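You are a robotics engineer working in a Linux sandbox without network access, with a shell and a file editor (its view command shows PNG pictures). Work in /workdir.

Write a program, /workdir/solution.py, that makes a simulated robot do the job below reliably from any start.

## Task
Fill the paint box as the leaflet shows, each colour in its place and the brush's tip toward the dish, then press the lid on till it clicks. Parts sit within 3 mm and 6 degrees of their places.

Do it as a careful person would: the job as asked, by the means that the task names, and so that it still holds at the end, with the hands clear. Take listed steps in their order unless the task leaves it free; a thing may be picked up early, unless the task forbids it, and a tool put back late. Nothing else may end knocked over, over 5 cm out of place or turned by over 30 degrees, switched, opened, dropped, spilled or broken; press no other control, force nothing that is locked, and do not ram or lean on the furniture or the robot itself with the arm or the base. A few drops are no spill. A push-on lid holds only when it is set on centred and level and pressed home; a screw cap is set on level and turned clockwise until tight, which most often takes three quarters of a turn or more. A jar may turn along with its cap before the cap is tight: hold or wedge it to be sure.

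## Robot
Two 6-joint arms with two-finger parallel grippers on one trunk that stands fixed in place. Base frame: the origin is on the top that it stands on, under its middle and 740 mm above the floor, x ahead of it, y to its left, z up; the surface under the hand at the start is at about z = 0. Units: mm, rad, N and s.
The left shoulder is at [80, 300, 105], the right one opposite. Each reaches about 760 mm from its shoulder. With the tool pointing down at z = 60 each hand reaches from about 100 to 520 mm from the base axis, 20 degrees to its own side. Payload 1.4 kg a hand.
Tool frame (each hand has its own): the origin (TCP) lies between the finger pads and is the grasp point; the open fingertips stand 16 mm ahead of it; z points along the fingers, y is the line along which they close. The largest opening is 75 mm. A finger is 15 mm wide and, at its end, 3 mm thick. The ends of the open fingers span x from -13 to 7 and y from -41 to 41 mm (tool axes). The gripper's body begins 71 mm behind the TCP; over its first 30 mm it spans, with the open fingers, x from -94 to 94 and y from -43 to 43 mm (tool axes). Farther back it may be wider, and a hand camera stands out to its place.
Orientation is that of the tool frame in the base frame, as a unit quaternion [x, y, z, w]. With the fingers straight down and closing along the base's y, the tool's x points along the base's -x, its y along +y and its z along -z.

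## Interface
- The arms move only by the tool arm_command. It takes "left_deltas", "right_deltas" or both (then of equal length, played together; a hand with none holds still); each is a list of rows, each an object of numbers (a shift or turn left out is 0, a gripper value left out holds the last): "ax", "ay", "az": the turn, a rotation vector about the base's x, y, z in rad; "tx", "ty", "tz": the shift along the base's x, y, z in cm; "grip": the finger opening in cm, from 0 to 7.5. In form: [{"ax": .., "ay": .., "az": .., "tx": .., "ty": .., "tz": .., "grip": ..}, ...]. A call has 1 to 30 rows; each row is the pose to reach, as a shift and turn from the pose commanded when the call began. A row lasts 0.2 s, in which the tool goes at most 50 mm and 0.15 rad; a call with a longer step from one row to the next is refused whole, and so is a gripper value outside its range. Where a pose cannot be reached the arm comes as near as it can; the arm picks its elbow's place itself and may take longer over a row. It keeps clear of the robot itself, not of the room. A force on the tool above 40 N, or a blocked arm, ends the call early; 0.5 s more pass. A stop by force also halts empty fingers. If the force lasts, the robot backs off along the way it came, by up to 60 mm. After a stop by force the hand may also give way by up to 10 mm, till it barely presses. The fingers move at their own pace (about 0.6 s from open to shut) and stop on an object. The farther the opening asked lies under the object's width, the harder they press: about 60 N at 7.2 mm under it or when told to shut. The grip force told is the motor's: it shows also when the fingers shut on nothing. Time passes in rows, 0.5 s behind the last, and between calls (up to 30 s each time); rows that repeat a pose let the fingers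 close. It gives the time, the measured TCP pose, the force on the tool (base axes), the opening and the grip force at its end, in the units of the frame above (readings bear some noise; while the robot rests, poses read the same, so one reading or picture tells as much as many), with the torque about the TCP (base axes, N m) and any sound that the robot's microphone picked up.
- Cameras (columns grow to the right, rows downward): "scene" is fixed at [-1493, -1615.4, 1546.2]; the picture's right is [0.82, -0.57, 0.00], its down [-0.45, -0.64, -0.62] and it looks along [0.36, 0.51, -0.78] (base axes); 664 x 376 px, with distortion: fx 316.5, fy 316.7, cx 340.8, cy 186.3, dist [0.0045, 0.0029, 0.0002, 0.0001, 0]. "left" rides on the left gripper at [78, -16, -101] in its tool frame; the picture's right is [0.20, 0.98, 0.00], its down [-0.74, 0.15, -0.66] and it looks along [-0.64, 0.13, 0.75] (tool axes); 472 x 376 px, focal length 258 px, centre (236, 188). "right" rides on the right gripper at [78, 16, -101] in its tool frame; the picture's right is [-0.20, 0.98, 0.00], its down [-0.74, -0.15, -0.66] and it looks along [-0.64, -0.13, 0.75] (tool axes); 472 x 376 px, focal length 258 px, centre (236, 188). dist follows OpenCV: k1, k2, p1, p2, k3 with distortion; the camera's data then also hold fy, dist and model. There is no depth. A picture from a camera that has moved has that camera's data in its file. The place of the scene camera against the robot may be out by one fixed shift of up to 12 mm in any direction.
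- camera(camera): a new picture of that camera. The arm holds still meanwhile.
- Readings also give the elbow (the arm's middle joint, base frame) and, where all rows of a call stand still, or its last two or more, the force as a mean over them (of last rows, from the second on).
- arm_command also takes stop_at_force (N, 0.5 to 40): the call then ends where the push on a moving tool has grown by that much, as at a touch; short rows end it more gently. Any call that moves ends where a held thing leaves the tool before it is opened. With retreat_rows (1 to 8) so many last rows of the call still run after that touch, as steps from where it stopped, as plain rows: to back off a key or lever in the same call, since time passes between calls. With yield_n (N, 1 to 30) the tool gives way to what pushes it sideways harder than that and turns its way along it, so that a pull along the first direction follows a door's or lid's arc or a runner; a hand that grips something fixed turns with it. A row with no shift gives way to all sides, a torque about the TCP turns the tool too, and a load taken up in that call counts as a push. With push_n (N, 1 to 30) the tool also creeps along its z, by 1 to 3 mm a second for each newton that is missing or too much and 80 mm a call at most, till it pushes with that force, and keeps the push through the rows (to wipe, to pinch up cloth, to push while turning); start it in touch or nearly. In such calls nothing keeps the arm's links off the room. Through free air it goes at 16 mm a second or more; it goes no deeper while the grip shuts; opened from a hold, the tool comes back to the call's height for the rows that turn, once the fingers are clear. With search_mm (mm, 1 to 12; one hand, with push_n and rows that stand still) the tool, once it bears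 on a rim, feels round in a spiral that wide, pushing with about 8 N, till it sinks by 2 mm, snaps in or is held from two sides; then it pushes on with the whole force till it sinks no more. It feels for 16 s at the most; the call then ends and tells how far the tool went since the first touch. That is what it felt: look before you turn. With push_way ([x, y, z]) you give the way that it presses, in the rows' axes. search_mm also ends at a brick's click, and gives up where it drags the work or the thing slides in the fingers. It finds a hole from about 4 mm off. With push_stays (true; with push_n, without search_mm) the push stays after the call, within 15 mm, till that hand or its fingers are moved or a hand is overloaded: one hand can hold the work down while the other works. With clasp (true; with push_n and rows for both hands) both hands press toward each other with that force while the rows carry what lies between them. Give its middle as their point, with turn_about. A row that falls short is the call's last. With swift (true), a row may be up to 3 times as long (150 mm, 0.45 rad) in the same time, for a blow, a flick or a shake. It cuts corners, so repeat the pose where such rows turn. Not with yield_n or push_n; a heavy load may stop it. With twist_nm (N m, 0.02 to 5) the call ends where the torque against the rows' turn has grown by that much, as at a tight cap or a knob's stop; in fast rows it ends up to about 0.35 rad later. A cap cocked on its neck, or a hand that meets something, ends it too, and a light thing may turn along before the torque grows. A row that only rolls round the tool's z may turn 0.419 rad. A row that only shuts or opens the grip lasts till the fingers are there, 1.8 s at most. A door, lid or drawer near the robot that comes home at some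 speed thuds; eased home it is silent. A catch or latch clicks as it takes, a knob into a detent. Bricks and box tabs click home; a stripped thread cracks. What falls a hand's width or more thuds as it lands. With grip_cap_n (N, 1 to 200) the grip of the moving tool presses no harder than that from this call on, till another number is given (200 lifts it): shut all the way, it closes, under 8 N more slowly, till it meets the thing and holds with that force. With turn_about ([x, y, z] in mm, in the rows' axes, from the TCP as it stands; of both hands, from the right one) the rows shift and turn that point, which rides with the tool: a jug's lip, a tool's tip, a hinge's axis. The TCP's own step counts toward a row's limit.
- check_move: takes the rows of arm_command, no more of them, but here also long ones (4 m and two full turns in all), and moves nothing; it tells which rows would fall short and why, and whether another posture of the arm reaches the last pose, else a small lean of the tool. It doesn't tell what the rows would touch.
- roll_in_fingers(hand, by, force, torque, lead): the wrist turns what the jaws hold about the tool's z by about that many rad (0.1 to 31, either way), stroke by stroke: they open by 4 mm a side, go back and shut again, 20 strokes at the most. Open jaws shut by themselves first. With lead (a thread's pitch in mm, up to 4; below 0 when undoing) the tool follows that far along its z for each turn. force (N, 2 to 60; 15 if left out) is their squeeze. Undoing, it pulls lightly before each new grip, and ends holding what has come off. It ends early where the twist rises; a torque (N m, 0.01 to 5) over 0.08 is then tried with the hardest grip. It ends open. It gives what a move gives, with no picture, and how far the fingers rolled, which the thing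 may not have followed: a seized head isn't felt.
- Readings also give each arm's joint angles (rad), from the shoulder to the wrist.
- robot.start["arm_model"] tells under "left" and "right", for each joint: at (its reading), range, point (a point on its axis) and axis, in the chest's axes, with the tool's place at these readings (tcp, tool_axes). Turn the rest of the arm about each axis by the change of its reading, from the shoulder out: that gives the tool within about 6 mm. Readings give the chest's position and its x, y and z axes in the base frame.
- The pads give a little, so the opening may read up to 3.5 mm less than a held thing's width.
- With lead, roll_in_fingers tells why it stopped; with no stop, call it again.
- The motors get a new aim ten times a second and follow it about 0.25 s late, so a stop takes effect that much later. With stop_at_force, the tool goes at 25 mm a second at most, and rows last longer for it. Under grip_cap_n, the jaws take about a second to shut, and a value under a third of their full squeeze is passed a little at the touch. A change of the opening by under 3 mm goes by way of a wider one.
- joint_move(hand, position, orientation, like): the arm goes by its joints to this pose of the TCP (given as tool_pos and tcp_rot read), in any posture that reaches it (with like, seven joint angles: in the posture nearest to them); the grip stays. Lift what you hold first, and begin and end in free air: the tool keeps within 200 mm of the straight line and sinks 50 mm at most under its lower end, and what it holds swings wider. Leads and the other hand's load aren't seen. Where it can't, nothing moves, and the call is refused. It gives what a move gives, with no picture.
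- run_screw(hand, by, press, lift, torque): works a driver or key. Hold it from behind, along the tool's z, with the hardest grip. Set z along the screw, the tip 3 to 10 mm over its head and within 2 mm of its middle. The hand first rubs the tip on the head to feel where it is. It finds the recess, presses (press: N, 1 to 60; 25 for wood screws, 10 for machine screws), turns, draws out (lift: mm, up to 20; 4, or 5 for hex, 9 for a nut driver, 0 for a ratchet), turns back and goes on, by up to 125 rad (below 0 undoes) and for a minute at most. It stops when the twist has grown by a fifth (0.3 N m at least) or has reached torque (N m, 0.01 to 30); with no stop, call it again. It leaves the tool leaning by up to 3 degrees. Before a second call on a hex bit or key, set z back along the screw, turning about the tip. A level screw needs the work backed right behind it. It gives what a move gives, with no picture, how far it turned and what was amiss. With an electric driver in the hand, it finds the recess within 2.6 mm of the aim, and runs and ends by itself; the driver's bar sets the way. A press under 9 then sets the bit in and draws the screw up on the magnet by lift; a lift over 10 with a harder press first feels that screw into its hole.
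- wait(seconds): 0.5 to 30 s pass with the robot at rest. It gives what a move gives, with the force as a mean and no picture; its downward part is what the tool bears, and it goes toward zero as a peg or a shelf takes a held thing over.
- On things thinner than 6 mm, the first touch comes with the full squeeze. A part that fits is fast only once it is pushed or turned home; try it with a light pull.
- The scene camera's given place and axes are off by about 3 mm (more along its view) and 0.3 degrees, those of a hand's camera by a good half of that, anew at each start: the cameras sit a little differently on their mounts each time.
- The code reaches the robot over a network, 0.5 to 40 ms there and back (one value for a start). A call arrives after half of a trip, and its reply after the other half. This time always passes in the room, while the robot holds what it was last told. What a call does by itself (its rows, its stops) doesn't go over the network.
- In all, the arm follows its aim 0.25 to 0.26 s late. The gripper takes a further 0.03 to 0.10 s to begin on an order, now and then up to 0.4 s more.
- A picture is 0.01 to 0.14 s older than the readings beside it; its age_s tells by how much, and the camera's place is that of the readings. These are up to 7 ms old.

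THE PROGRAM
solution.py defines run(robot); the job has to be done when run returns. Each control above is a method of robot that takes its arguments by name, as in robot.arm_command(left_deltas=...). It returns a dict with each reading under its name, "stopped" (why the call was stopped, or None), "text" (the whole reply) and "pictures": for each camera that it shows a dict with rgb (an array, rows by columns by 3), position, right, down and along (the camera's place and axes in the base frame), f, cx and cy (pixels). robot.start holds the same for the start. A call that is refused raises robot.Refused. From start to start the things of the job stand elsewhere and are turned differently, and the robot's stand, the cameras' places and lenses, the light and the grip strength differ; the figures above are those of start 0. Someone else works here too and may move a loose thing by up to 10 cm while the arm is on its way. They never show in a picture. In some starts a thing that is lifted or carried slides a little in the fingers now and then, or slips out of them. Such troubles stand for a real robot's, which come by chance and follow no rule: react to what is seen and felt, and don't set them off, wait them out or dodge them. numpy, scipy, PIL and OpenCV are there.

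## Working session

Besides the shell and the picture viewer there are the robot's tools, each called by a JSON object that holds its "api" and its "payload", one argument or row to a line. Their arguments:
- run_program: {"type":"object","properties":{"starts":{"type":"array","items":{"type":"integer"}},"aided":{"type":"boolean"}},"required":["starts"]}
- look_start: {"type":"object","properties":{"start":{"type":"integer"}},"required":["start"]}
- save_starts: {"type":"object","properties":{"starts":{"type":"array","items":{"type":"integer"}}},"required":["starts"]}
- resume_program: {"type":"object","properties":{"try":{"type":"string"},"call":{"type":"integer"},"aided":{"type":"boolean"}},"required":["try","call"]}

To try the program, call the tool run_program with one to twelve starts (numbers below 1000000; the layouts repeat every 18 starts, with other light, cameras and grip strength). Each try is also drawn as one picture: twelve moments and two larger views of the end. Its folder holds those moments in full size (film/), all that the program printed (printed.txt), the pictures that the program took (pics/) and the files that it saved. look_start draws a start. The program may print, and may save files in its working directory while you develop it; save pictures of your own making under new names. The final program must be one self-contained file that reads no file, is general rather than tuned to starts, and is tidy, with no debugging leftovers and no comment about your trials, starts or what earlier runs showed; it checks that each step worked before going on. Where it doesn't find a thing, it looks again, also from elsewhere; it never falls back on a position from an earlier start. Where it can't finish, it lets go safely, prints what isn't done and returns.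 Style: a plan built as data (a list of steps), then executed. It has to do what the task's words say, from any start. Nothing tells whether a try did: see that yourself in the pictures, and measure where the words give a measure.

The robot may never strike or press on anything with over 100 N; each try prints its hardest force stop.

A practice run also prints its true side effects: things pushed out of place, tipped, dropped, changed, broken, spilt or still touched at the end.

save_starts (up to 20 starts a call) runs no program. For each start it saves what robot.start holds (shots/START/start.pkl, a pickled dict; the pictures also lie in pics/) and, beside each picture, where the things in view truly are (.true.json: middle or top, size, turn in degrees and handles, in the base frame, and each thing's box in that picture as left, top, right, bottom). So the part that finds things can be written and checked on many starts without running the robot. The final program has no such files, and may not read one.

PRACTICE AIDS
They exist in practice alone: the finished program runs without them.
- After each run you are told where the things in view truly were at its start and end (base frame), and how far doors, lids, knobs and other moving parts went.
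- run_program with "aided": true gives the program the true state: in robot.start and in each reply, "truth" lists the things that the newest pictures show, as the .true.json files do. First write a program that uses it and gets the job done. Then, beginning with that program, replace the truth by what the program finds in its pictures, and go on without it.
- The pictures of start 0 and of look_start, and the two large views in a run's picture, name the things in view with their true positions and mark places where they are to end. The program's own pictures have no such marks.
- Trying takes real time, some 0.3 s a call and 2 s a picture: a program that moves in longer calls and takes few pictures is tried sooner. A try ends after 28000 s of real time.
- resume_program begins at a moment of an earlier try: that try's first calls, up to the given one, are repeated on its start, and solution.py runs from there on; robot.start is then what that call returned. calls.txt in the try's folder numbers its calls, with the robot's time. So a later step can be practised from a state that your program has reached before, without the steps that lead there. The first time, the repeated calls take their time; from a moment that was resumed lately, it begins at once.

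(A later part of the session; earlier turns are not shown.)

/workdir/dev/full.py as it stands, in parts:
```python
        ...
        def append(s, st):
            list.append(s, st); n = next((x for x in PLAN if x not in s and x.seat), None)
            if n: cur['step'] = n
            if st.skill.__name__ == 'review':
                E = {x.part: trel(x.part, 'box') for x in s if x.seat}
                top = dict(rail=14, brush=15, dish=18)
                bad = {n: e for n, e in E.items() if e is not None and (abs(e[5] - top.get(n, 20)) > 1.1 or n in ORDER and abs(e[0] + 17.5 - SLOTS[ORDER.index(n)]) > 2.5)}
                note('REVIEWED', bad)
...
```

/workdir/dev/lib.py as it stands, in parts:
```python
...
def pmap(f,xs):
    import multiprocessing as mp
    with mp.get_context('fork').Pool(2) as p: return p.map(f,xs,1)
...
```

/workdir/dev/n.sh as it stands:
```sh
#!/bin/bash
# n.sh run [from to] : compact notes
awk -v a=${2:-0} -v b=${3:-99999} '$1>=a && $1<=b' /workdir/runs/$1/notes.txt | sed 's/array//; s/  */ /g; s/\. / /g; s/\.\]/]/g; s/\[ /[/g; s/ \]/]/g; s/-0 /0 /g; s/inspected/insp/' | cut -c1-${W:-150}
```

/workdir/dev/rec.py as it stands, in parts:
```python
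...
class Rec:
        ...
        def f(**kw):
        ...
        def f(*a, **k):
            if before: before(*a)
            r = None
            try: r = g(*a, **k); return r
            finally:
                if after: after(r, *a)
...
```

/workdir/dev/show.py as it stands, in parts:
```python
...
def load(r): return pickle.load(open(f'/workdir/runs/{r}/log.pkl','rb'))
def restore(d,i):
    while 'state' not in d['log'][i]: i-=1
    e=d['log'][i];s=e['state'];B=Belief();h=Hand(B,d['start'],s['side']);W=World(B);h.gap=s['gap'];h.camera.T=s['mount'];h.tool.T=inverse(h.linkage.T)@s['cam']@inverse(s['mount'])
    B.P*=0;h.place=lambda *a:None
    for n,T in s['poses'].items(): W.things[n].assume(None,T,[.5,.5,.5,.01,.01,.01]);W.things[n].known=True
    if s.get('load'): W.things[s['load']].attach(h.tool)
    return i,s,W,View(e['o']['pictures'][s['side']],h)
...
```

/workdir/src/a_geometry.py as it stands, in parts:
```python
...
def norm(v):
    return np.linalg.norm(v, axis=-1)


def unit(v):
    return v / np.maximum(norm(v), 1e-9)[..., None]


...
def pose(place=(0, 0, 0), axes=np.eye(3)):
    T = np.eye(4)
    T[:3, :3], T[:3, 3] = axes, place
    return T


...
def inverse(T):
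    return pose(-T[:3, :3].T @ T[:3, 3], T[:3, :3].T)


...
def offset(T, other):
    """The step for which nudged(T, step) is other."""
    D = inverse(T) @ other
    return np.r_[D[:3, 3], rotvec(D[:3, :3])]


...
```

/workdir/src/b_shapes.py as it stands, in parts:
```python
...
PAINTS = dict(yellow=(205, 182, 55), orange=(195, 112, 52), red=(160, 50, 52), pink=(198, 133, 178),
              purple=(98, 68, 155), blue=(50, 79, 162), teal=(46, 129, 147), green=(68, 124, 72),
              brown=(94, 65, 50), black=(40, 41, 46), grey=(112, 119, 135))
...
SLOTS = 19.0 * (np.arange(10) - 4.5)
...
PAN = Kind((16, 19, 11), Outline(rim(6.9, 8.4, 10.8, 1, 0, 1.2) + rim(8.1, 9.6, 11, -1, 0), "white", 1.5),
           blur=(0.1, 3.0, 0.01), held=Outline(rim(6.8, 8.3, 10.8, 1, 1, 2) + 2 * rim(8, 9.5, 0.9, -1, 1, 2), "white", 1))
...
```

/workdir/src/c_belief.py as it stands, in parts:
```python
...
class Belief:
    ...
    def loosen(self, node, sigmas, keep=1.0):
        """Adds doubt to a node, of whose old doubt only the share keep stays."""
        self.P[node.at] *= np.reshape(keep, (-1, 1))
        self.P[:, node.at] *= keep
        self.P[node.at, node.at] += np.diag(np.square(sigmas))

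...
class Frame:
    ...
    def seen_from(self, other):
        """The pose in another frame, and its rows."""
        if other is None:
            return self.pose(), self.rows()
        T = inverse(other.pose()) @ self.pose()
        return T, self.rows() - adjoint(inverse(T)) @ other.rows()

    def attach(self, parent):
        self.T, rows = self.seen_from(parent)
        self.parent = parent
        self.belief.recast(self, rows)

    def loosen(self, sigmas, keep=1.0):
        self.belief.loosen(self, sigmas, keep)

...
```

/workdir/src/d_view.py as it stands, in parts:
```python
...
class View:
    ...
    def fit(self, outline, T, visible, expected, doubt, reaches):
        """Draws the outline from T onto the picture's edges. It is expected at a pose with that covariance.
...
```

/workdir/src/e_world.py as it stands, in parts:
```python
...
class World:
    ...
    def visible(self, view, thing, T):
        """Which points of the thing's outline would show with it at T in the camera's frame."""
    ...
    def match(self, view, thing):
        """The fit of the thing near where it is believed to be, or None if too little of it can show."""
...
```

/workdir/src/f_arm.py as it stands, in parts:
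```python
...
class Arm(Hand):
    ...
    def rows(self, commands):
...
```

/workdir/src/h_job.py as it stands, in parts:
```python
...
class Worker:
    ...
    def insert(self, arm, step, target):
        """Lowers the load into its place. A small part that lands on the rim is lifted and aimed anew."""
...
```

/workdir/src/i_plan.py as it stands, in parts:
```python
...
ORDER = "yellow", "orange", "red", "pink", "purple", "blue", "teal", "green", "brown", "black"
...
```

View /tmp/a.png

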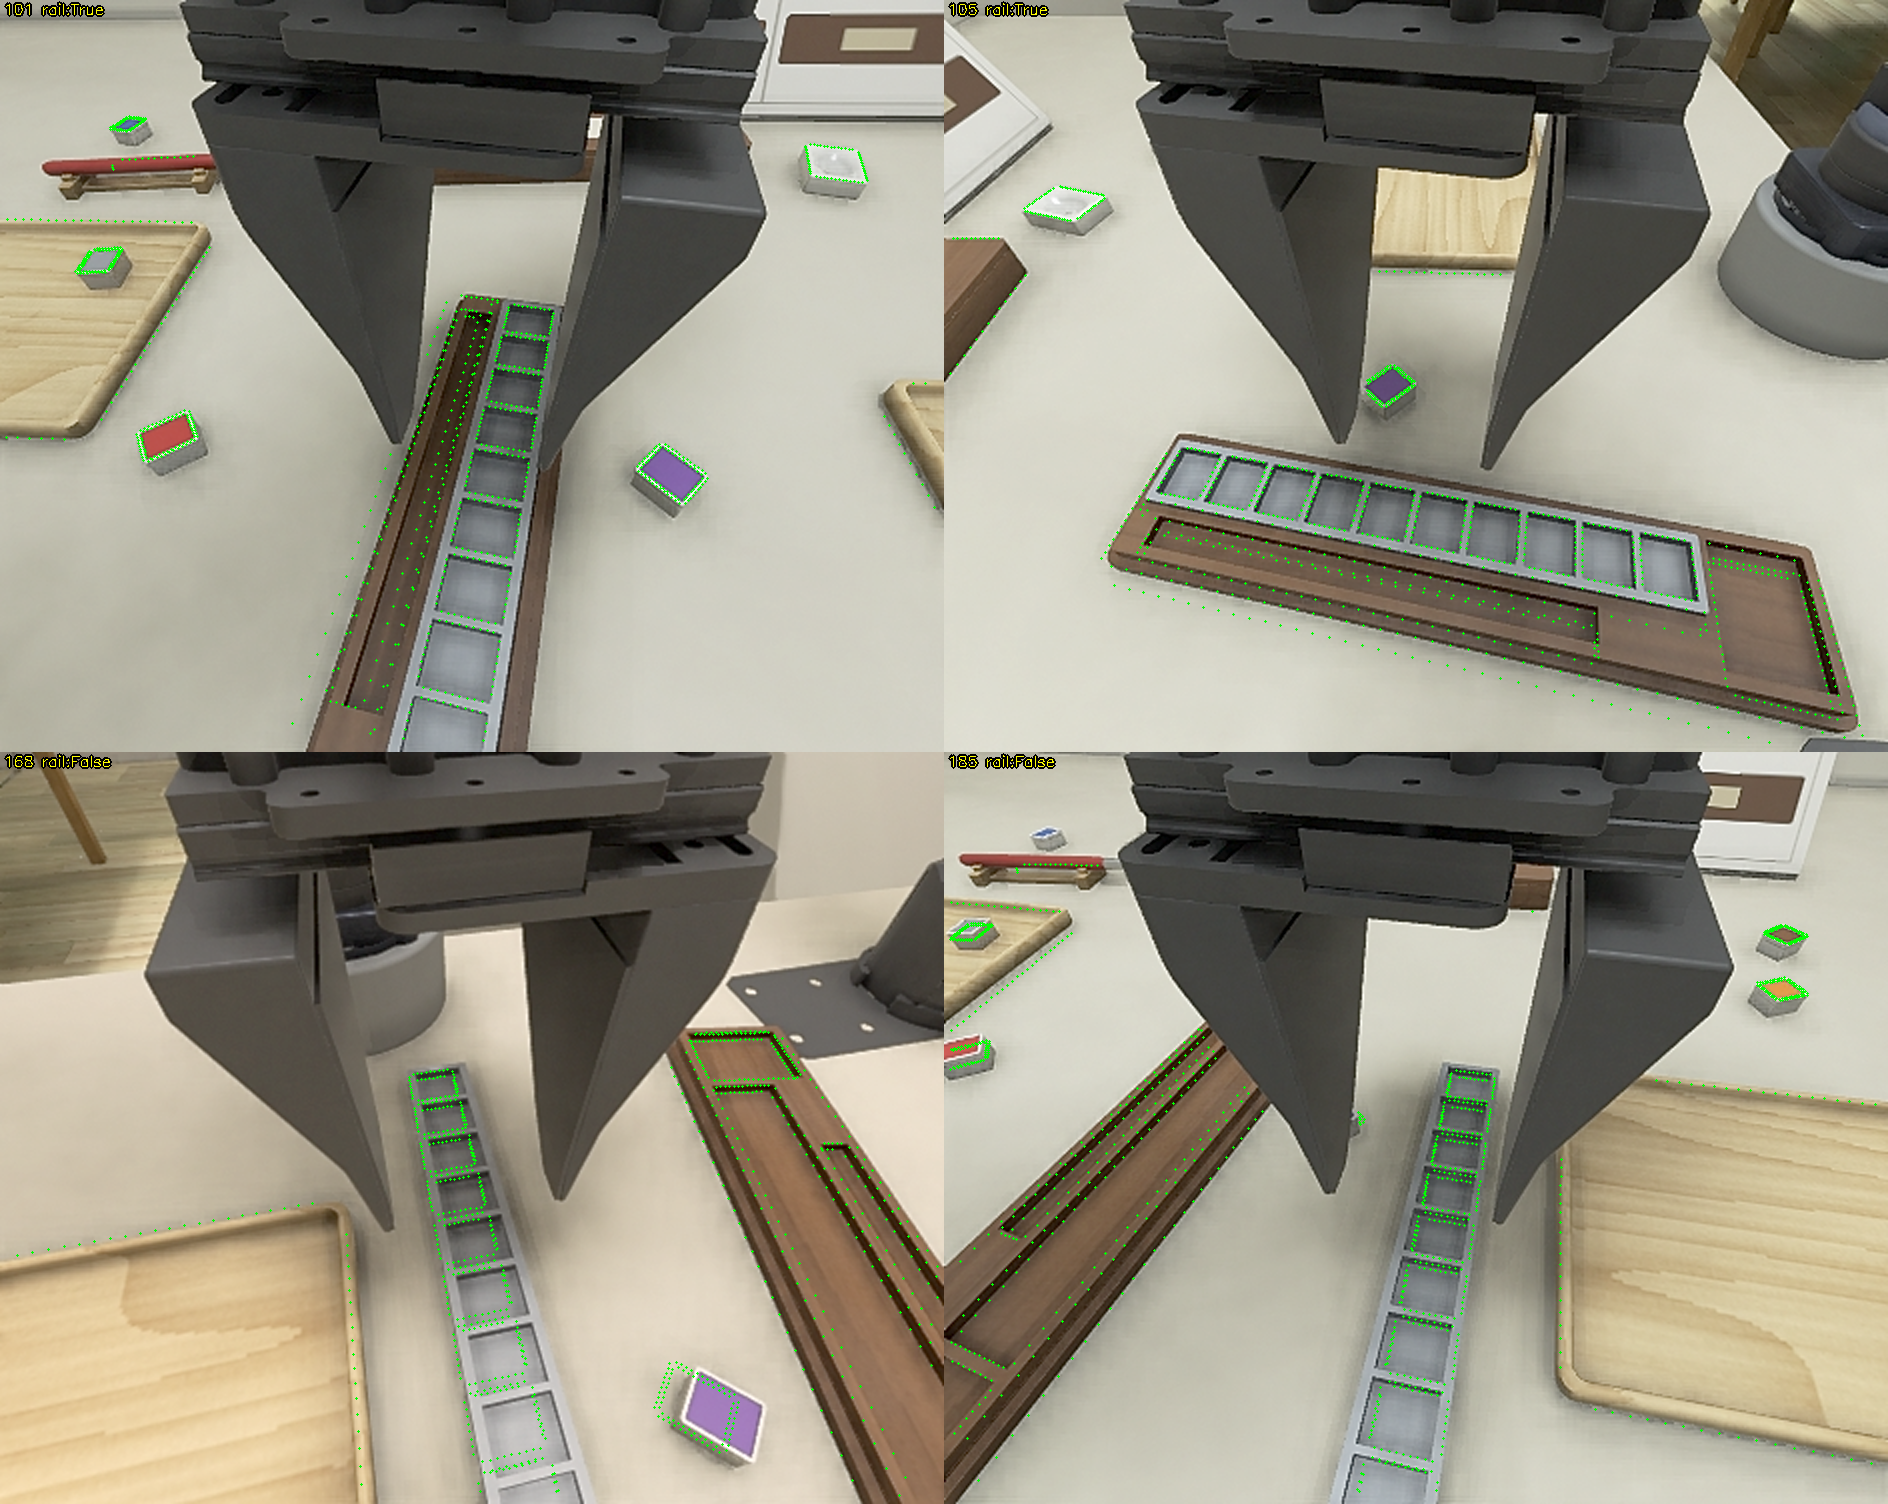

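```bash
cd /workdir && cat > /tmp/t.py <<'E'
import sys;sys.path.insert(0,'/workdir/dev')
from show import *
for r,idx in (('020_start0',(90,97,101,105)),('020_start2',(251,255,259))):
  d=load(r)
  for a in idx:
    i,s,W,v=restore(d,a-1);b=W.things['box'];W.things['rail'].parent or W.things['rail'].attach(b)
    print(i+1,{n:s['seen'].get(n) for n in ('box','rail','yellow')},b.T[:3,3],(inverse(b.T)@W.things['rail'].pose())[:3,3],(inverse(b.T)@W.things['yellow'].pose())[:3,3].round(1))
    for l in (0,2,3.5):
        P=W.belief.P.copy();b.loosen((l,l,0,0,0,l/100));f=W.match(v,b);W.belief.P=P
        print('   ',l,round(f.share,2),round(f.extent,2),offset(b.seen_from(v.hand.camera)[0],f.T)[:3])
E
python3 /tmp/t.py; FULL=1 K=2 python3 dev/show.py 020_start2 255 259
```

```text
87 {'box': True, 'rail': True, 'yellow': None} [189.03 153.53  -0.13] [-19.23   8.21  12.7 ] [164.  180.    0.5]
    0 0.89 0.16 [ 0.22 -0.04 -0.09]
    2 0.89 0.16 [ 0.23 -0.03 -0.07]
    3.5 0.89 0.16 [ 0.23 -0.03 -0.07]
97 {'box': True, 'rail': True, 'yellow': None} [188.63 153.96  -0.11] [-16.56   6.93   7.36] [163.2 180.7   0.5]
    0 0.76 0.18 [0.48 0.18 0.56]
    2 0.76 0.18 [0.49 0.2  0.6 ]
    3.5 0.76 0.18 [0.49 0.2  0.6 ]
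101 {'box': True, 'rail': True, 'yellow': None} [187.59 155.61  -0.09] [-16.82  12.63   6.67] [160.4 183.5   0.5]
    0 0.58 0.38 [0.26 0.82 2.02]
    2 0.74 0.27 [0.18 5.72 0.22]
    3.5 0.71 0.27 [0.28 5.89 0.86]
105 {'box': False, 'rail': True, 'yellow': None} [187.79 155.6   -0.1 ] [-17.    12.58   6.34] [160.6 183.5   0.5]
    0 0.58 0.7 [ 0.49  0.67 -0.09]
    2 0.76 0.72 [-0.56  4.75  2.27]
    3.5 0.76 0.72 [-0.56  4.75  2.27]
251 {'box': True, 'rail': True, 'yellow': None} [225.69 185.24  -0.48] [-18.19   7.73   6.81] [-104.2    8.2   11.4]
    0 0.99 0.13 [-0.19 -0.03 -0.63]
    2 0.99 0.13 [-0.2  -0.03 -0.63]
    3.5 0.99 0.13 [-0.2  -0.03 -0.63]
255 {'box': True, 'rail': False, 'yellow': True} [223.87 186.53  -0.48] [-18.18   7.66   6.79] [-103.7    4.3    9.8]
    0 1.0 0.13 [-0.23 -4.44 -0.57]
    2 0.98 0.13 [-0.31 -5.11 -0.15]
    3.5 0.98 0.13 [-0.32 -5.15 -0.12]
259 {'box': True, 'rail': True, 'yellow': True} [223.77 186.27  -0.47] [-18.02   8.15   6.67] [-103.7    4.1   10.2]
    0 0.8 0.57 [-0.89 -3.85  1.09]
    2 0.8 0.57 [-0.88 -3.92  0.96]
    3.5 0.6 0.45 [-0.35  0.31  1.12]
```

View /tmp/a.png

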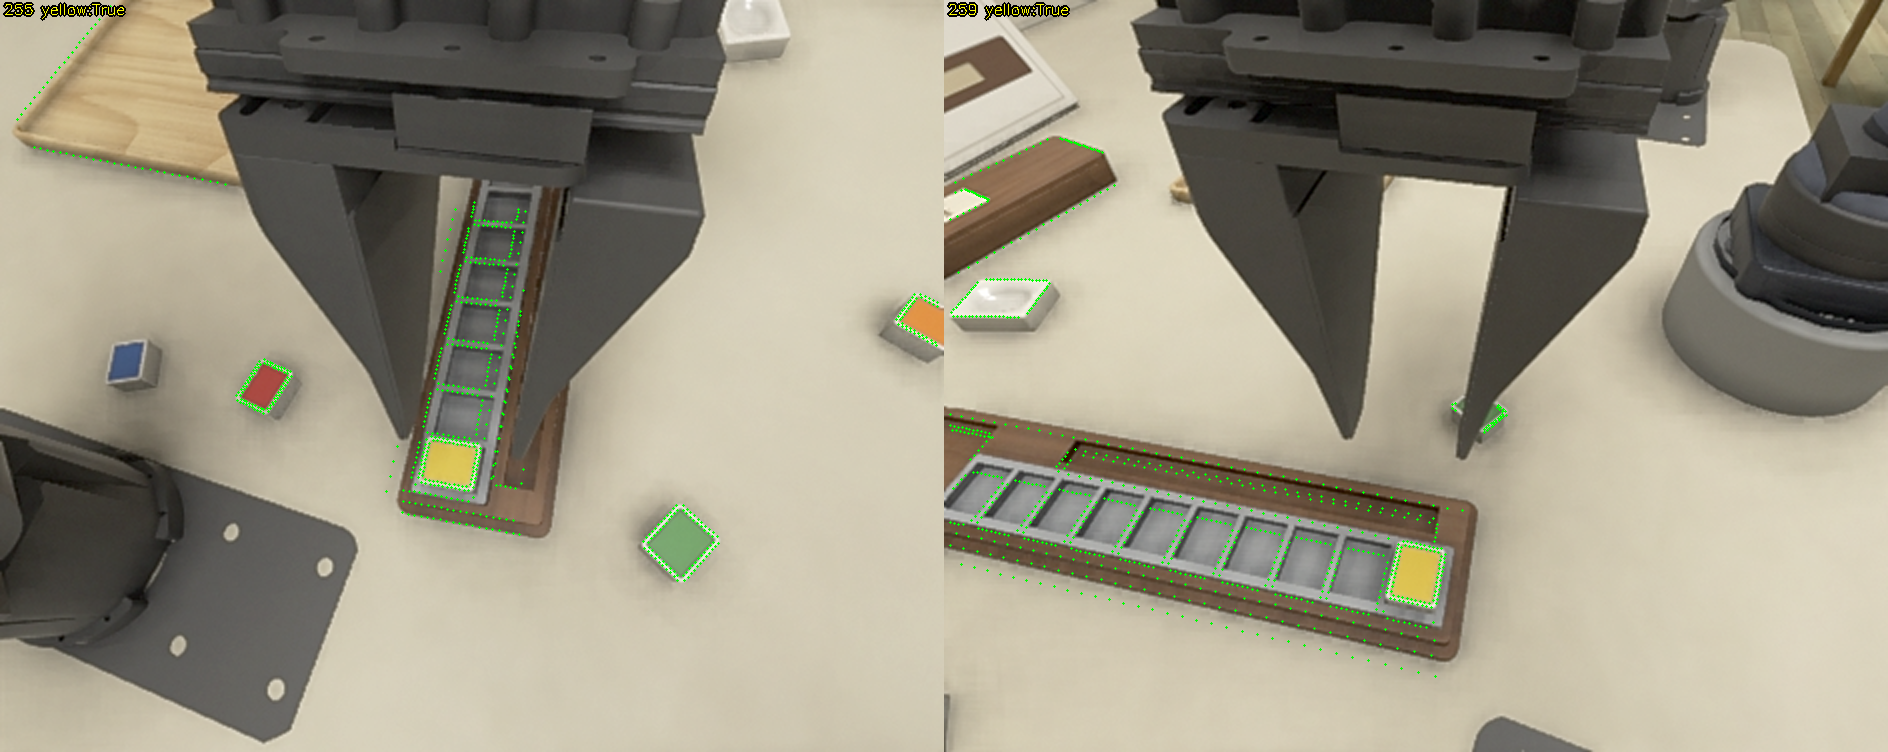

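```bash
cd /workdir && cat runs/020*/notes.txt | grep SETBACK | sed 's/^[0-9]* SETBACK//; s/yellow\|orange\|red \|pink\|purple\|blue\|teal\|green\|brown\|black/PAN/; s/  */ /g' | sort | uniq -c | sort -rn | head -20; for s in 1 7 13 14; do echo == $s; dev/n.sh 020_start$s | grep -B3 "SETBACK.*\(flat\|go into\)" | grep -v "^--" | grep -v "B.[Bb] \|brush" | cut -c1-100; done
```

```text
     21  the brush is not where it was
     11  the PAN is not where it was
      9  the left arm was stopped on its way
      7  the rail does not lie flat in its place
      7  the brush is not between the fingers
      7  the PAN does not lie flat in its place
      6  the brush does not lie flat in its place
      4  the rail is not where it was
      4  the lid does not go into its place
      4  the box is not where it was
      2  there is too little room beside the brush
      2  the PANis not between the fingers
      1  the right arm was stopped on its way
      1  the rail is not between the fingers
      1  the rail does not go into its place
      1  the dish does not go into its place
      1  the brush does not go into its place
      1  the PANdoes not lie flat in its place
      1  the PAN is not between the fingers
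== 1
89 aimed BRR [-0.7 -1.3 5.7 0.1 -0.2 0]
91 down BRR [0.1 -0.2 2.6 0.6 0.6 0.3] F 4.4 [-16.3 7 6 0 2 18]
99 insp BRR (3.9, ([1.3, 0.2, 1.9, 0.4, -1.2, 0.3])) [-16.3 7 6 0 1 18]
99 SETBACK the rail does not lie flat in its place
691 down BR- [-0.4 -0.3 0.3 -0.8 0.6 -0.1] F 5.5 [97.7 0.1 6 -1 1 18]
699 insp BRD (1.3, ([-2 , -0.9, 1.1, -0.6, 0.1, 0])) [98.7 0 6 0 0 18]
709 insp BRR (2.3, ([0.4, -0.9, 0.9, 0.9, 0.7, 0.4])) [-18.2 7.3 6 0 0 14]
709 SETBACK the rail does not lie flat in its place
754 down B-- [0.1 -0.3 0.9 -0.7 0.3 0] F 7.2 [-17.3 7.2 6 0 1 14]
762 insp BRR (1.8, ([1.7, 0 , 1 , 0.6, 0.4, 0.4])) [-17.1 8.1 6 0 0 14]
772 insp Brr (inf, ([0.6, 0 , 0.4, 0.6, 0.3, 0.4])) [-17.1 8.1 6 0 0 14]
772 SETBACK the rail does not lie flat in its place
821 down B-- [-0.4 0.1 2.8 0.7 -0.5 0.1] F 4.8 [-35.4 7.4 6 0 1 18]
829 insp bRR (0.9, ([0 , 1 , 0.4, -0.9, 0.1, -0.3])) [-35.2 8.4 6 0 1 18]
839 insp bRy (inf, ([0., 0., 0., 0., 0., 0])) [-121 7.8 13 0 1 25]
839 SETBACK the yellow does not lie flat in its place
== 7
== 13
150 aimed BRY [1.8 1.1 6.7 -1.2 1.3 -0.1]
152 down BR- [0.6 -0.7 0.6 -2.8 2.5 -0] F 5.3 [-103.7 7.1 11 1 3 23]
161 insp brY (inf, ([0 , 4.2, 0.6, 0.1, 0.3, 0.2])) [-104 6.1 9 0 0 20]
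161 SETBACK the yellow does not lie flat in its place
308 aimed BR- [-0.8 -0.6 6.5 0.4 0.7 0.2]
310 down BR- [0.7 1 1.2 2 -0.6 0.2] F 5.4 [-87.2 6.8 13 0 4 25]
318 insp BRo (inf, ([0.1, 0 , 0.7, -0.8, -7.1, 1.2])) [-85.7 8.5 9 2 22 25]
318 SETBACK the orange does not lie flat in its place
495 aimed BRR [1.4 1.7 7.3 -0.2 -0.2 0]
497 down BR- [-0.8 -0.8 0.8 -1.7 1.2 0.1] F 4.4 [-67.7 6.9 13 0 1 24]
505 insp BRR (3.5, ([-1.5, 0.2, 2.3, 0.1, 8.8, 1.1])) [-65.5 7.3 9 2 21 25]
505 SETBACK the red does not lie flat in its place
== 14
821 down B-- [-0.8 -0.2 0.7 0.9 0.2 0.1] F 4.7 [98 0 6 0 1 19]
829 insp bRD (-0.3, ([0.1, -0.2, -0.4, 0.4, 0 , 0.2])) [98 0 6 0 0 18]
841 SETBACK the brown does not lie flat in its place
```

```bash
cd /workdir && dev/n.sh 020_start13 100 600 | cut -c1-100; for s in 1 7 14; do dev/n.sh 020_start$s | grep -B1 -A2 "SETBACK.*not where" | grep -v "brush\|^--\|searching" | cut -c1-100; done
```

```text
104 pick yellow left direct cost 0.0 grasp 0.0 19 35.0 [216 563 0]
129 aimed BRY [0.9 1.5 6.7 -0.6 0.5 0]
131 down BR- [-0.8 -0.4 1.7 -2.1 1.9 0] F 7.1 [-104.9 6.4 13 1 2 24]
140 aimed BRY [0.8 2.1 7.7 -0.4 0.9 0]
142 down BR- [-1.1 -0.2 1.8 -2.3 2.5 -0] F 7.0 [-105.6 7.6 12 1 3 24]
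150 aimed BRY [1.8 1.1 6.7 -1.2 1.3 -0.1]
152 down BR- [0.6 -0.7 0.6 -2.8 2.5 -0] F 5.3 [-103.7 7.1 11 1 3 23]
161 insp brY (inf, ([0 , 4.2, 0.6, 0.1, 0.3, 0.2])) [-104 6.1 9 0 0 20]
161 SETBACK the yellow does not lie flat in its place
166 pick yellow left RELAY cost 0.0 grasp 0.0 19 35.0 [222 274 10]
189 aside [328 231 0]
194 pick yellow left direct cost 0.0 grasp 0.0 19 35.0 [328 231 0]
209 SETBACK the box is not where it was
212 searching box
221 search box True [249 174 -0] [262.0, 166.0, 5.0]
237 aimed BRY [0.9 1 6.8 0.2 -0.7 0.1]
239 down BR- [-0.6 -0.7 0.8 -1.8 0.8 -0.1] F 5.0 [-103.4 8 9 -1 2 21]
248 insp BRY (0.7, ([-0.1, -0.1, 0.7, 0.1, 0.1, 0.1])) [-103.4 8 9 0 0 20]
253 pick orange left direct cost 1.0 grasp 0.7 19 35.0 [339 -97 4]
308 aimed BR- [-0.8 -0.6 6.5 0.4 0.7 0.2]
310 down BR- [0.7 1 1.2 2 -0.6 0.2] F 5.4 [-87.2 6.8 13 0 4 25]
318 insp BRo (inf, ([0.1, 0 , 0.7, -0.8, -7.1, 1.2])) [-85.7 8.5 9 2 22 25]
318 SETBACK the orange does not lie flat in its place
320 searching orange
324 search orange True [229 259 14] [247.0, 251.0, 17.0]
327 pick orange left RELAY cost 0.0 grasp 0.0 19 35.0 [229 259 14]
348 aside [331 230 0]
353 pick orange left direct cost 0.0 grasp 0.0 19 35.0 [331 230 0]
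374 aimed BR- [0.1 0.8 6.5 -0.1 0 0.3]
376 down BR- [-0.8 -0.5 1.2 -1.7 1.2 0.2] F 6.1 [-85 7.3 9 0 2 21]
384 insp BRO (0.8, ([-0.4, -0.3, 0.7, 0 , -0.5, -0.1])) [-84.2 7.5 9 -1 0 20]
387 pick red left RELAY cost 3.2 grasp 1.6 19 26.0 [355 444 0]
408 SETBACK the red is not between the fingers
411 searching red
415 search red True [355 446 0] [382.0, 431.0, 6.0]
418 pick red left RELAY cost 3.3 grasp 2.3 19 26.0 [355 446 0]
452 aside [219 531 0]
457 pick red left direct cost 0.0 grasp 0.0 19 35.0 [219 531 0]
495 aimed BRR [1.4 1.7 7.3 -0.2 -0.2 0]
497 down BR- [-0.8 -0.8 0.8 -1.7 1.2 0.1] F 4.4 [-67.7 6.9 13 0 1 24]
505 insp BRR (3.5, ([-1.5, 0.2, 2.3, 0.1, 8.8, 1.1])) [-65.5 7.3 9 2 21 25]
505 SETBACK the red does not lie flat in its place
510 pick red left RELAY cost 0.0 grasp 0.0 19 35.0 [237 244 11]
533 aside [331 230 0]
538 pick red left direct cost 0.0 grasp 0.0 19 35.0 [331 230 0]
578 aimed BRR [2.1 1.4 7.3 0 -0.3 -0.1]
581 down BR- [-0.3 -0.5 0.7 -1.9 1.5 -0.1] F 8.4 [-64.6 7.1 9 -1 2 21]
589 insp BRR (0.5, ([-0.3, -0.5, 0.5, -0.1, -0.2, -0.2])) [-65.5 7.3 9 -1 0 20]
594 pick pink left direct cost 1.9 grasp 0.0 19 26.0 [332 67 0]
868 pick yellow left RELAY cost 4.6 grasp 1.6 19 35.0 [264 279 0]
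873 SETBACK the yellow is not where it was
880 search yellow True [264 279 0] [261.0, 279.0, 19.0]
883 pick yellow left RELAY cost 4.7 grasp 3.5 19 36.26 [264 279 0]
886 SETBACK the yellow is not where it was
892 search yellow True [264 279 0] [261.0, 279.0, 19.0]
895 pick yellow left RELAY cost 5.5 grasp 5.2 19 40.72 [264 279 0]
898 SETBACK the yellow is not where it was
904 search yellow True [264 279 0] [261.0, 279.0, 19.0]
907 pick yellow left RELAY cost 5.6 grasp 4.2 19 35.47 [264 279 0]
910 SETBACK the yellow is not where it was
916 search yellow True [264 279 0] [261.0, 279.0, 19.0]
919 pick yellow left RELAY cost 5.6 grasp 5.2 19 36.72 [264 279 0]
922 SETBACK the yellow is not where it was
928 search yellow True [264 279 0] [261.0, 279.0, 19.0]
931 pick yellow left RELAY cost 5.8 grasp 3.5 19 36.26 [264 279 0]
934 SETBACK the yellow is not where it was
940 search yellow True [264 279 0] [261.0, 279.0, 19.0]
943 pick yellow left RELAY cost 6.4 grasp 4.2 19 35.47 [264 279 0]
946 SETBACK the yellow is not where it was
952 search yellow True [264 279 0] [261.0, 279.0, 19.0]
955 pick yellow left RELAY cost 6.1 grasp 2.3 19 35.0 [264 279 0]
958 SETBACK the yellow is not where it was
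964 search yellow True [264 279 0] [261.0, 279.0, 19.0]
967 pick yellow left RELAY cost 6.6 grasp 5.2 19 40.72 [264 279 0]
970 SETBACK the yellow is not where it was
976 search yellow True [264 279 0] [261.0, 279.0, 19.0]
979 pick yellow left RELAY cost 6.0 grasp 2.3 19 35.0 [264 279 0]
982 SETBACK the yellow is not where it was
988 search yellow True [264 279 0] [261.0, 279.0, 19.0]
```

```bash
cd /workdir && cat > dev/tdepth.py <<'E'
import sys;sys.path.insert(0,'/workdir/dev')
from show import *
def one(r):
    d=load(r);out=[]
    for i,e in enumerate(d['log']):
        if 'state' not in e or not e['state']['seen'].get('rail') or not e['state']['seen'].get('box'): continue
        i,s,W,v=restore(d,i);rail=W.things['rail']
        if rail.T[2,3]<5 or s['load']=='rail': continue
        for k,n in enumerate(ORDER):
            t=W.things[n]
            if not s['seen'].get(n) or n==s['load'] or n in s['need']: continue
            if norm((inverse(rail.T)@t.T)[:3,3]-(SLOTS[k],0,3))>2: continue
            T=t.seen_from(v.hand.camera)[0];vis=W.visible(v,t,T)
            if vis.mean()<.95 or norm(T[:3,3])>230: continue
            sight=unit(inverse(T)[:3,3]);D=block_diag(.5**2*np.eye(3)+100*np.outer(sight,sight),np.eye(3)*.01**2)
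            f=v.fit(PAN.outline,T,vis,T,D,(2,1.5,1.5,1.5))
            out.append((k,norm(T[:3,3]),offset(T,f.T)[:3]@sight,f.share,sight[2],s['side']=='left'))
    return np.array(out)
R=sys.argv[1:]
for r,o in zip(R,pmap(one,R)):
    print(r,len(o),'dist',o[:,1].mean().round(),'mean',o[:,2].mean().round(2),'sd',o[:,2].std().round(2),' '.join(f'{ORDER[k][:3]} {o[o[:,0]==k,2].mean():.1f}/{o[o[:,0]==k,2].std():.1f}' for k in range(10) if (o[:,0]==k).any()), 'slope on sightz',np.polyfit(o[:,4],o[:,2],1).round(1))
E
python3 dev/tdepth.py 020_start0 020_start1 020_start2 020_start7 020_start13 020_start14
```

```text
020_start0 133 dist 190.0 mean 0.74 sd 0.64 yel 1.1/1.0 ora 0.8/0.6 red 0.5/0.4 pin 1.3/0.3 pur 0.5/0.5 blu 0.6/0.5 tea 0.8/0.4 gre 1.0/0.4 bro 0.4/0.3 bla 0.1/0.5 slope on sightz [0.3 0.5]
020_start1 247 dist 179.0 mean 0.88 sd 1.08 yel 1.9/0.8 ora 1.3/0.8 red 0.7/0.7 pin 1.8/0.8 pur 0.3/0.8 blu -0.3/0.8 tea 0.2/0.7 gre 1.2/0.8 bro 1.0/1.3 bla 0.3/0.5 slope on sightz [ 1.3 -0.3]
020_start2 185 dist 180.0 mean 1.42 sd 1.49 yel 1.7/0.6 ora 1.8/0.8 red 1.2/0.3 pin 1.8/0.4 pur 1.8/3.6 blu 0.4/0.5 tea 0.9/0.4 gre 0.9/1.5 bro 1.2/0.8 bla 0.4/0.2 slope on sightz [-0.4  1.8]
020_start7 107 dist 179.0 mean 0.71 sd 0.7 yel 1.1/0.8 ora 0.9/0.4 red 0.6/0.5 pin 1.8/0.3 pur 0.3/0.8 blu 0.3/0.6 tea 0.6/0.5 gre 1.3/0.1 bro 0.9/0.4 bla 0.7/0.0 slope on sightz [-3.2  3.6]
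020_start13 195 dist 166.0 mean 1.39 sd 0.67 yel 1.8/0.5 ora 1.6/0.5 red 1.1/0.6 pin 1.8/0.7 pur 0.9/0.3 blu 0.7/0.2 tea 0.8/0.2 gre 1.2/0.3 bro 0.3/0.4 bla -0.4/0.0 slope on sightz [-2.9  4.1]
020_start14 215 dist 180.0 mean 0.93 sd 0.8 yel 1.3/0.7 ora 1.4/0.4 red 0.7/0.3 pin 1.8/0.4 pur 0.5/0.5 blu -0.3/0.3 tea 0.4/0.3 gre 1.1/0.5 bro 1.2/1.6 bla -0.1/0.4 slope on sightz [ 1.8 -0.6]
```

```bash
cd /workdir && cat > dev/tpick.py <<'E'
import sys;sys.path.insert(0,'/workdir/dev')
from show import *
def one(r):
    d=load(r);out=[]
    for i,e in enumerate(d['log']):
        if 'state' not in e or not e['state']['need']: continue
        s=e['state'];n=s['need'][0]
        if n not in PAINTS or s['load'] or not s['seen'].get(n): continue
        if norm((inverse(s['cam'])@s['poses'][n])[:3,3])>150: continue
        i,s,W,v=restore(d,i);t=W.things[n]
        T=t.seen_from(v.hand.camera)[0];vis=W.visible(v,t,T)
        sight=unit(inverse(T)[:3,3]);D=block_diag(.5**2*np.eye(3)+100*np.outer(sight,sight),np.eye(3)*.01**2)
        f=v.fit(PAN.outline,T,vis,T,D,(2,1.5,1.5,1.5))
        out.append(f"{i+1}{n[:3]} {offset(T,f.T)[:3]@sight:.1f}")
    return out
R=sys.argv[1:]
for r,o in zip(R,pmap(one,R)): print(r,*o,sep=' | ')
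E
python3 dev/tpick.py 020_start0 020_start1 020_start2 020_start7 020_start13 020_start14
```

```text
020_start0 | 424yel 0.0 | 453yel 1.8 | 493ora 0.4 | 529red -0.2 | 574pin 2.8 | 620pur -0.7 | 666blu -1.8 | 719tea 0.9 | 756gre 1.0 | 798bro -1.0 | 883bla -0.9
020_start1 | 161yel 3.5 | 197ora 3.2 | 243red 0.6 | 282pin 1.1 | 320pur 1.6 | 355blu -1.3 | 400tea 1.0 | 436gre 0.8 | 484bro -0.3 | 546bla -1.5 | 856yel 4.8
020_start2 | 596pin 1.5 | 667pur 0.8
020_start7 | 114yel 0.8 | 180ora 1.0 | 210ora 1.8 | 243red 0.4 | 279pin 3.2 | 328pur 2.3 | 384blu 0.2 | 425tea -3.4 | 457tea 0.0 | 503gre -0.1 | 616bro 0.2 | 658bla 0.9
020_start13 | 112yel 5.0 | 202yel 1.5 | 267ora 0.4 | 335ora 0.6 | 360ora 0.8 | 406red -0.3 | 437red 1.4 | 468red 3.9 | 518red -0.9 | 548red 0.2 | 607pin 1.4 | 651pur 1.5 | 708blu 0.2 | 750tea 0.9 | 789gre 1.0 | 834bro 1.0 | 892bla 0.2
020_start14 | 123yel 2.0 | 152yel 1.6 | 197ora 2.8 | 249red 1.6 | 297pin 2.0 | 380pur 0.1 | 422blu 1.1 | 535tea 1.2 | 577gre 0.2 | 630bro 0.3 | 689bla 0.1 | 856bro 0.5 | 887bro 2.7
```

```bash
cd /workdir; cat dev/dry.py | head -60
```

```text
# dry run with a kinematic fake robot and blind trust in the belief; random setbacks with P=...
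import sys;sys.path.insert(0,'/workdir/dev')
from tplan import *
import lib,random
P=float(os.environ.get('P',0));pic=d['start']['pictures']
class Fake:
    class Refused(Exception): pass
    start=d['start']
    def __init__(s): s.n=0
    def camera(s,camera): return dict(pictures=pic,text='')
    def joint_move(s,**k): pass
    def check_move(s,**k): return dict(text='every row is in reach')
    def arm_command(s,**k):
        s.n+=1;(key,rows),=k.items();a=s.w.arms[key[0]=='r'];o=a.chain.reach(a.command)[0];q=a.command;gap=a.gap
        for r in rows:
            T=pose(o[:3,3]+10*np.array([r['tx'],r['ty'],r['tz']]),rot([r['ax'],r['ay'],r['az']])@o[:3,:3]);n=a.chain.solve(T,q,-.1);q=q if n is None else n
            if 'grip' in r: gap=r['grip']*10+5*(sys._getframe(3).f_code.co_name=='seize' and sys._getframe(2).f_code.co_name=='grip' and r['grip']*10<gap)
        q=q-np.clip(q-a.q,a.lead(q,-np.ones(6)),a.lead(q,np.ones(6)));T=a.chain.reach(q)[0];stop=None
        if a.load and random.random()<P/5: gap=0;stop='slip'
        return {a.side+'_joint angles':np.insert(q,2,0),a.side+'_tool_pos':T[:3,3],a.side+'_tcp_rot':Rotation.from_matrix(T[:3,:3]).as_quat(),a.side+'_finger_gap':gap,a.side+'_wrist_force':[0,0,0],'stopped':stop,'text':'heard: snap' if sys._getframe(2).f_code.co_name=='press' else ''}
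def dry(s):
    random.seed(s);F=Fake();src=world(s);t0=time.time()
    def make(robot):
        w=F.w=Worker(robot);W=w.world
        W.sight_fingers=W.calibrate=lambda v:None;W.follow=lambda v,t:random.random()>P
        def disc(t,*a,**k):
            if not src.things[t.name].known: return False
            t.assume(None,src.things[t.name].T,np.ones(6)*.01);t.known=True;return True
        W.discover=disc;return w
    lib.Worker=make;lib.run(F);lib.Worker=Worker;print(s,F.n,'calls',round(time.time()-t0),'s',flush=True)
pmap(dry,[int(a) for a in sys.argv[1:]])
```

```bash
cd /workdir && cat > /tmp/t.py <<'E'
import sys;sys.path.insert(0,'/workdir/dev')
from show import *
d=load('020_start0')
for i in list(range(1326,1330))+list(range(1468,1484)):
    e=d['log'][i];o=e['o'];k='right' if 'right_deltas' in e['kw'] else 'left';rows=e['kw'].get(k+'_deltas') or [{}]
    print(i+1,e['name'],len(rows),np.array(list(rows[min(1,len(rows)-1)].values())),np.array(list(rows[-1].values())),o.get(k+'_tool_pos'),o.get(k+'_joint angles'),[l[:150] for l in o['text'].split('\n') if 'short' in l][:1])
E
python3 /tmp/t.py; ls start0 start0/pics; grep -o '"name": "[^"]*"' shots/0/pics/*scene*.true.json | sort | uniq | tr '\n' ' '; grep -h -A12 '"paint brush"' shots/0/pics/*left*.true.json | tr -d ' \n' | cut -c1-400
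```

```text
1327 check_move 16 [ 5.72 -6.63  3.38  0.01 -0.01 -0.17] [ 2.19 -2.03  1.91  0.04 -0.09  1.52] None None []
1328 arm_command 30 [ 2.42 -2.03  0.86  0.01 -0.01 -0.06] [  9.76 -12.54   6.31   0.02  -0.09   1.28] [163.4, 14.4, 150.1] [1.251, 0.332, 0.0, 1.325, 1.405, 1.571, 0.016] []
1329 arm_command 8 [-2.44  4.75 -1.48 -0.01  0.    0.1 ] [-9.91 12.11 -6.45 -0.02  0.    0.31] [80.3, 123.7, 101.6] [1.524, 0.791, 0.0, 0.808, 1.485, 1.576, 0.017] ['right hand out of reach, approached as far as the arm can: row 6 (row 6: the arm would meet the other arm; short by 23.0 mm and 0.035 rad)']
1330 joint_move 1 [] [] [189.9, 392.7, 146.8] [-0.611, -0.304, 0.0, 1.986, 1.407, 1.578, -0.009] []
1469 arm_command 3 [-0.13 -0.52  0.99 -0.03  0.01 -0.  ] [-0.13 -0.52  0.99 -0.03  0.01 -0.  ] [56.0, 122.0, 31.3] [1.826, -0.171, 0.0, 2.37, 1.075, 1.555, -1.48] []
1470 arm_command 11 [-0.05 -0.    1.22 -0.    0.01  0.02] [ 0.21  0.01  4.29 -0.01 -0.01  0.01] [55.7, 122.6, 66.7] [1.824, -0.223, 0.0, 2.262, 1.229, 1.548, -1.482] []
1471 arm_command 3 [ 0.05 -0.    0.08 -0.    0.01 -0.  ] [ 0.05 -0.    0.08 -0.    0.01 -0.  ] [189.2, -388.0, 140.6] [-0.602, -0.312, 0.0, 2.019, 1.391, 1.566, -0.007] []
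1472 check_move 9 [18.25 -1.82  8.24 -0.21 -0.05  0.81] [ 0.15  0.89 -4.85 -0.09  0.04  0.  ] None None []
1473 check_move 9 [16.62 -0.52  8.06 -0.2  -0.06  1.3 ] [10.12 -7.42 -5.58  0.02 -0.19  3.14] None None []
1474 check_move 21 [ 1.02  0.   -0.45 -0.   -0.02  0.3 ] [10.46 -8.02 -0.48 -0.   -0.15  3.15] None None []
1475 arm_command 30 [ 0.58 -0.76 -0.54 -0.01 -0.02  0.13] [11.27 -8.61 -0.82 -0.03 -0.14  3.17] [56.4, 121.2, 64.7] [1.82, -0.209, 0.0, 2.26, 1.222, 1.552, -1.471] ["left hand out of reach, approached as far as the arm can: row 2 (row 2: the arm would meet the robot's body; short by 4.0 mm and 0.105 rad)"]
1476 joint_move 1 [] [] [56.2, 121.4, 64.6] [1.822, -0.209, 0.0, 2.26, 1.222, 1.552, -1.47] []
1477 arm_command 3 [0. 0. 0. 0. 0. 0.] [0. 0. 0. 0. 0. 0.] [56.0, 121.4, 64.6] [1.822, -0.209, 0.0, 2.26, 1.222, 1.552, -1.47] []
1478 arm_command 3 [-0.01  0.01 -0.01  0.    0.   -0.  ] [-0.01  0.01 -0.01  0.    0.   -0.  ] [189.4, -387.6, 140.7] [-0.6, -0.312, 0.0, 2.019, 1.391, 1.566, -0.005] []
1479 check_move 9 [18.19 -1.8   9.12 -0.22 -0.06  0.81] [ 0.11  0.88 -3.97 -0.11  0.04 -0.01] None None []
1480 check_move 9 [16.55 -0.52  8.94 -0.22 -0.07  1.3 ] [10.08 -7.44 -4.69  0.02 -0.22  3.13] None None []
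1481 check_move 21 [ 1.01 -0.12  0.24 -0.01 -0.03  0.3 ] [10.42 -8.04  0.41 -0.01 -0.17  3.13] None None []
1482 arm_command 30 [ 0.42 -0.85  0.09 -0.02 -0.01  0.13] [11.09 -8.71  0.1  -0.02 -0.16  3.15] [56.2, 121.1, 64.2] [1.822, -0.206, 0.0, 2.26, 1.22, 1.552, -1.468] ["left hand out of reach, approached as far as the arm can: row 2 (row 2: the arm would meet the robot's body; short by 5.0 mm and 0.122 rad)"]
1483 joint_move 1 [] [] [56.0, 121.5, 64.2] [1.822, -0.206, 0.0, 2.26, 1.222, 1.552, -1.47] []
1484 arm_command 3 [0. 0. 0. 0. 0. 0.] [0. 0. 0. 0. 0. 0.] [56.1, 121.5, 64.2] [1.822, -0.206, 0.0, 2.26, 1.222, 1.552, -1.47] []
start0:
pics

start0/pics:
000_left.json
000_left.png
000_right.json
000_right.png
000_scene.json
000_scene.png
"name": "black paint pan" "name": "brown paint pan" "name": "brush rest" "name": "grey paint pan" "name": "paint box leaflet" "name": "paint box lid" "name": "paint box" "name": "paint brush" "name": "paint pan tray" "name": "pan rail" {"time_s":0.0,"things":[{"name":"paintbox","centre":[194.0,157.0,5.0],"size":[242.0,56.0,10.0],"yaw":171.0,"tilt":0,"foot_top_z":[0.0,11.0]},{"name":"panrail","centre":[373.0,118.0,4.0],"size":[193.0,26.0,8.0],"yaw":-79.0,"tilt":0,"foot_top_z":[0.0,8.0],"box":[78,0,144,12]},{"name":"brownpaintpan","centre":[404.0,-136.0,6.0],"size":[16.0,19.0,11.0],"yaw":-139.0,"tilt":0,"foot_top_z":[0.0,11.0]},{"
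```

```bash
cd /workdir && ls runs/020_start0 runs/020_start0/film; python3 -c "
import cv2,glob
f=sorted(glob.glob('runs/020_start0/film/*'))
print([cv2.imread(x).shape for x in f[-3:]])
import numpy as np
cv2.imwrite('/tmp/a.png',np.hstack([cv2.resize(cv2.imread(x),(800,600)) for x in f[-2:]]))"
```

```text
runs/020_start0:
calls.txt
film
film.png
log.pkl
notes.txt
pics
printed.txt
solution.py

runs/020_start0/film:
00_0s.png
01_59s.png
02_110s.png
03_175s.png
04_279s.png
05_433s.png
06_601s.png
07_826s.png
08_1020s.png
09_1255s.png
10_1466s.png
11_1776s.png
[(400, 640, 3), (400, 640, 3), (400, 640, 3)]
```

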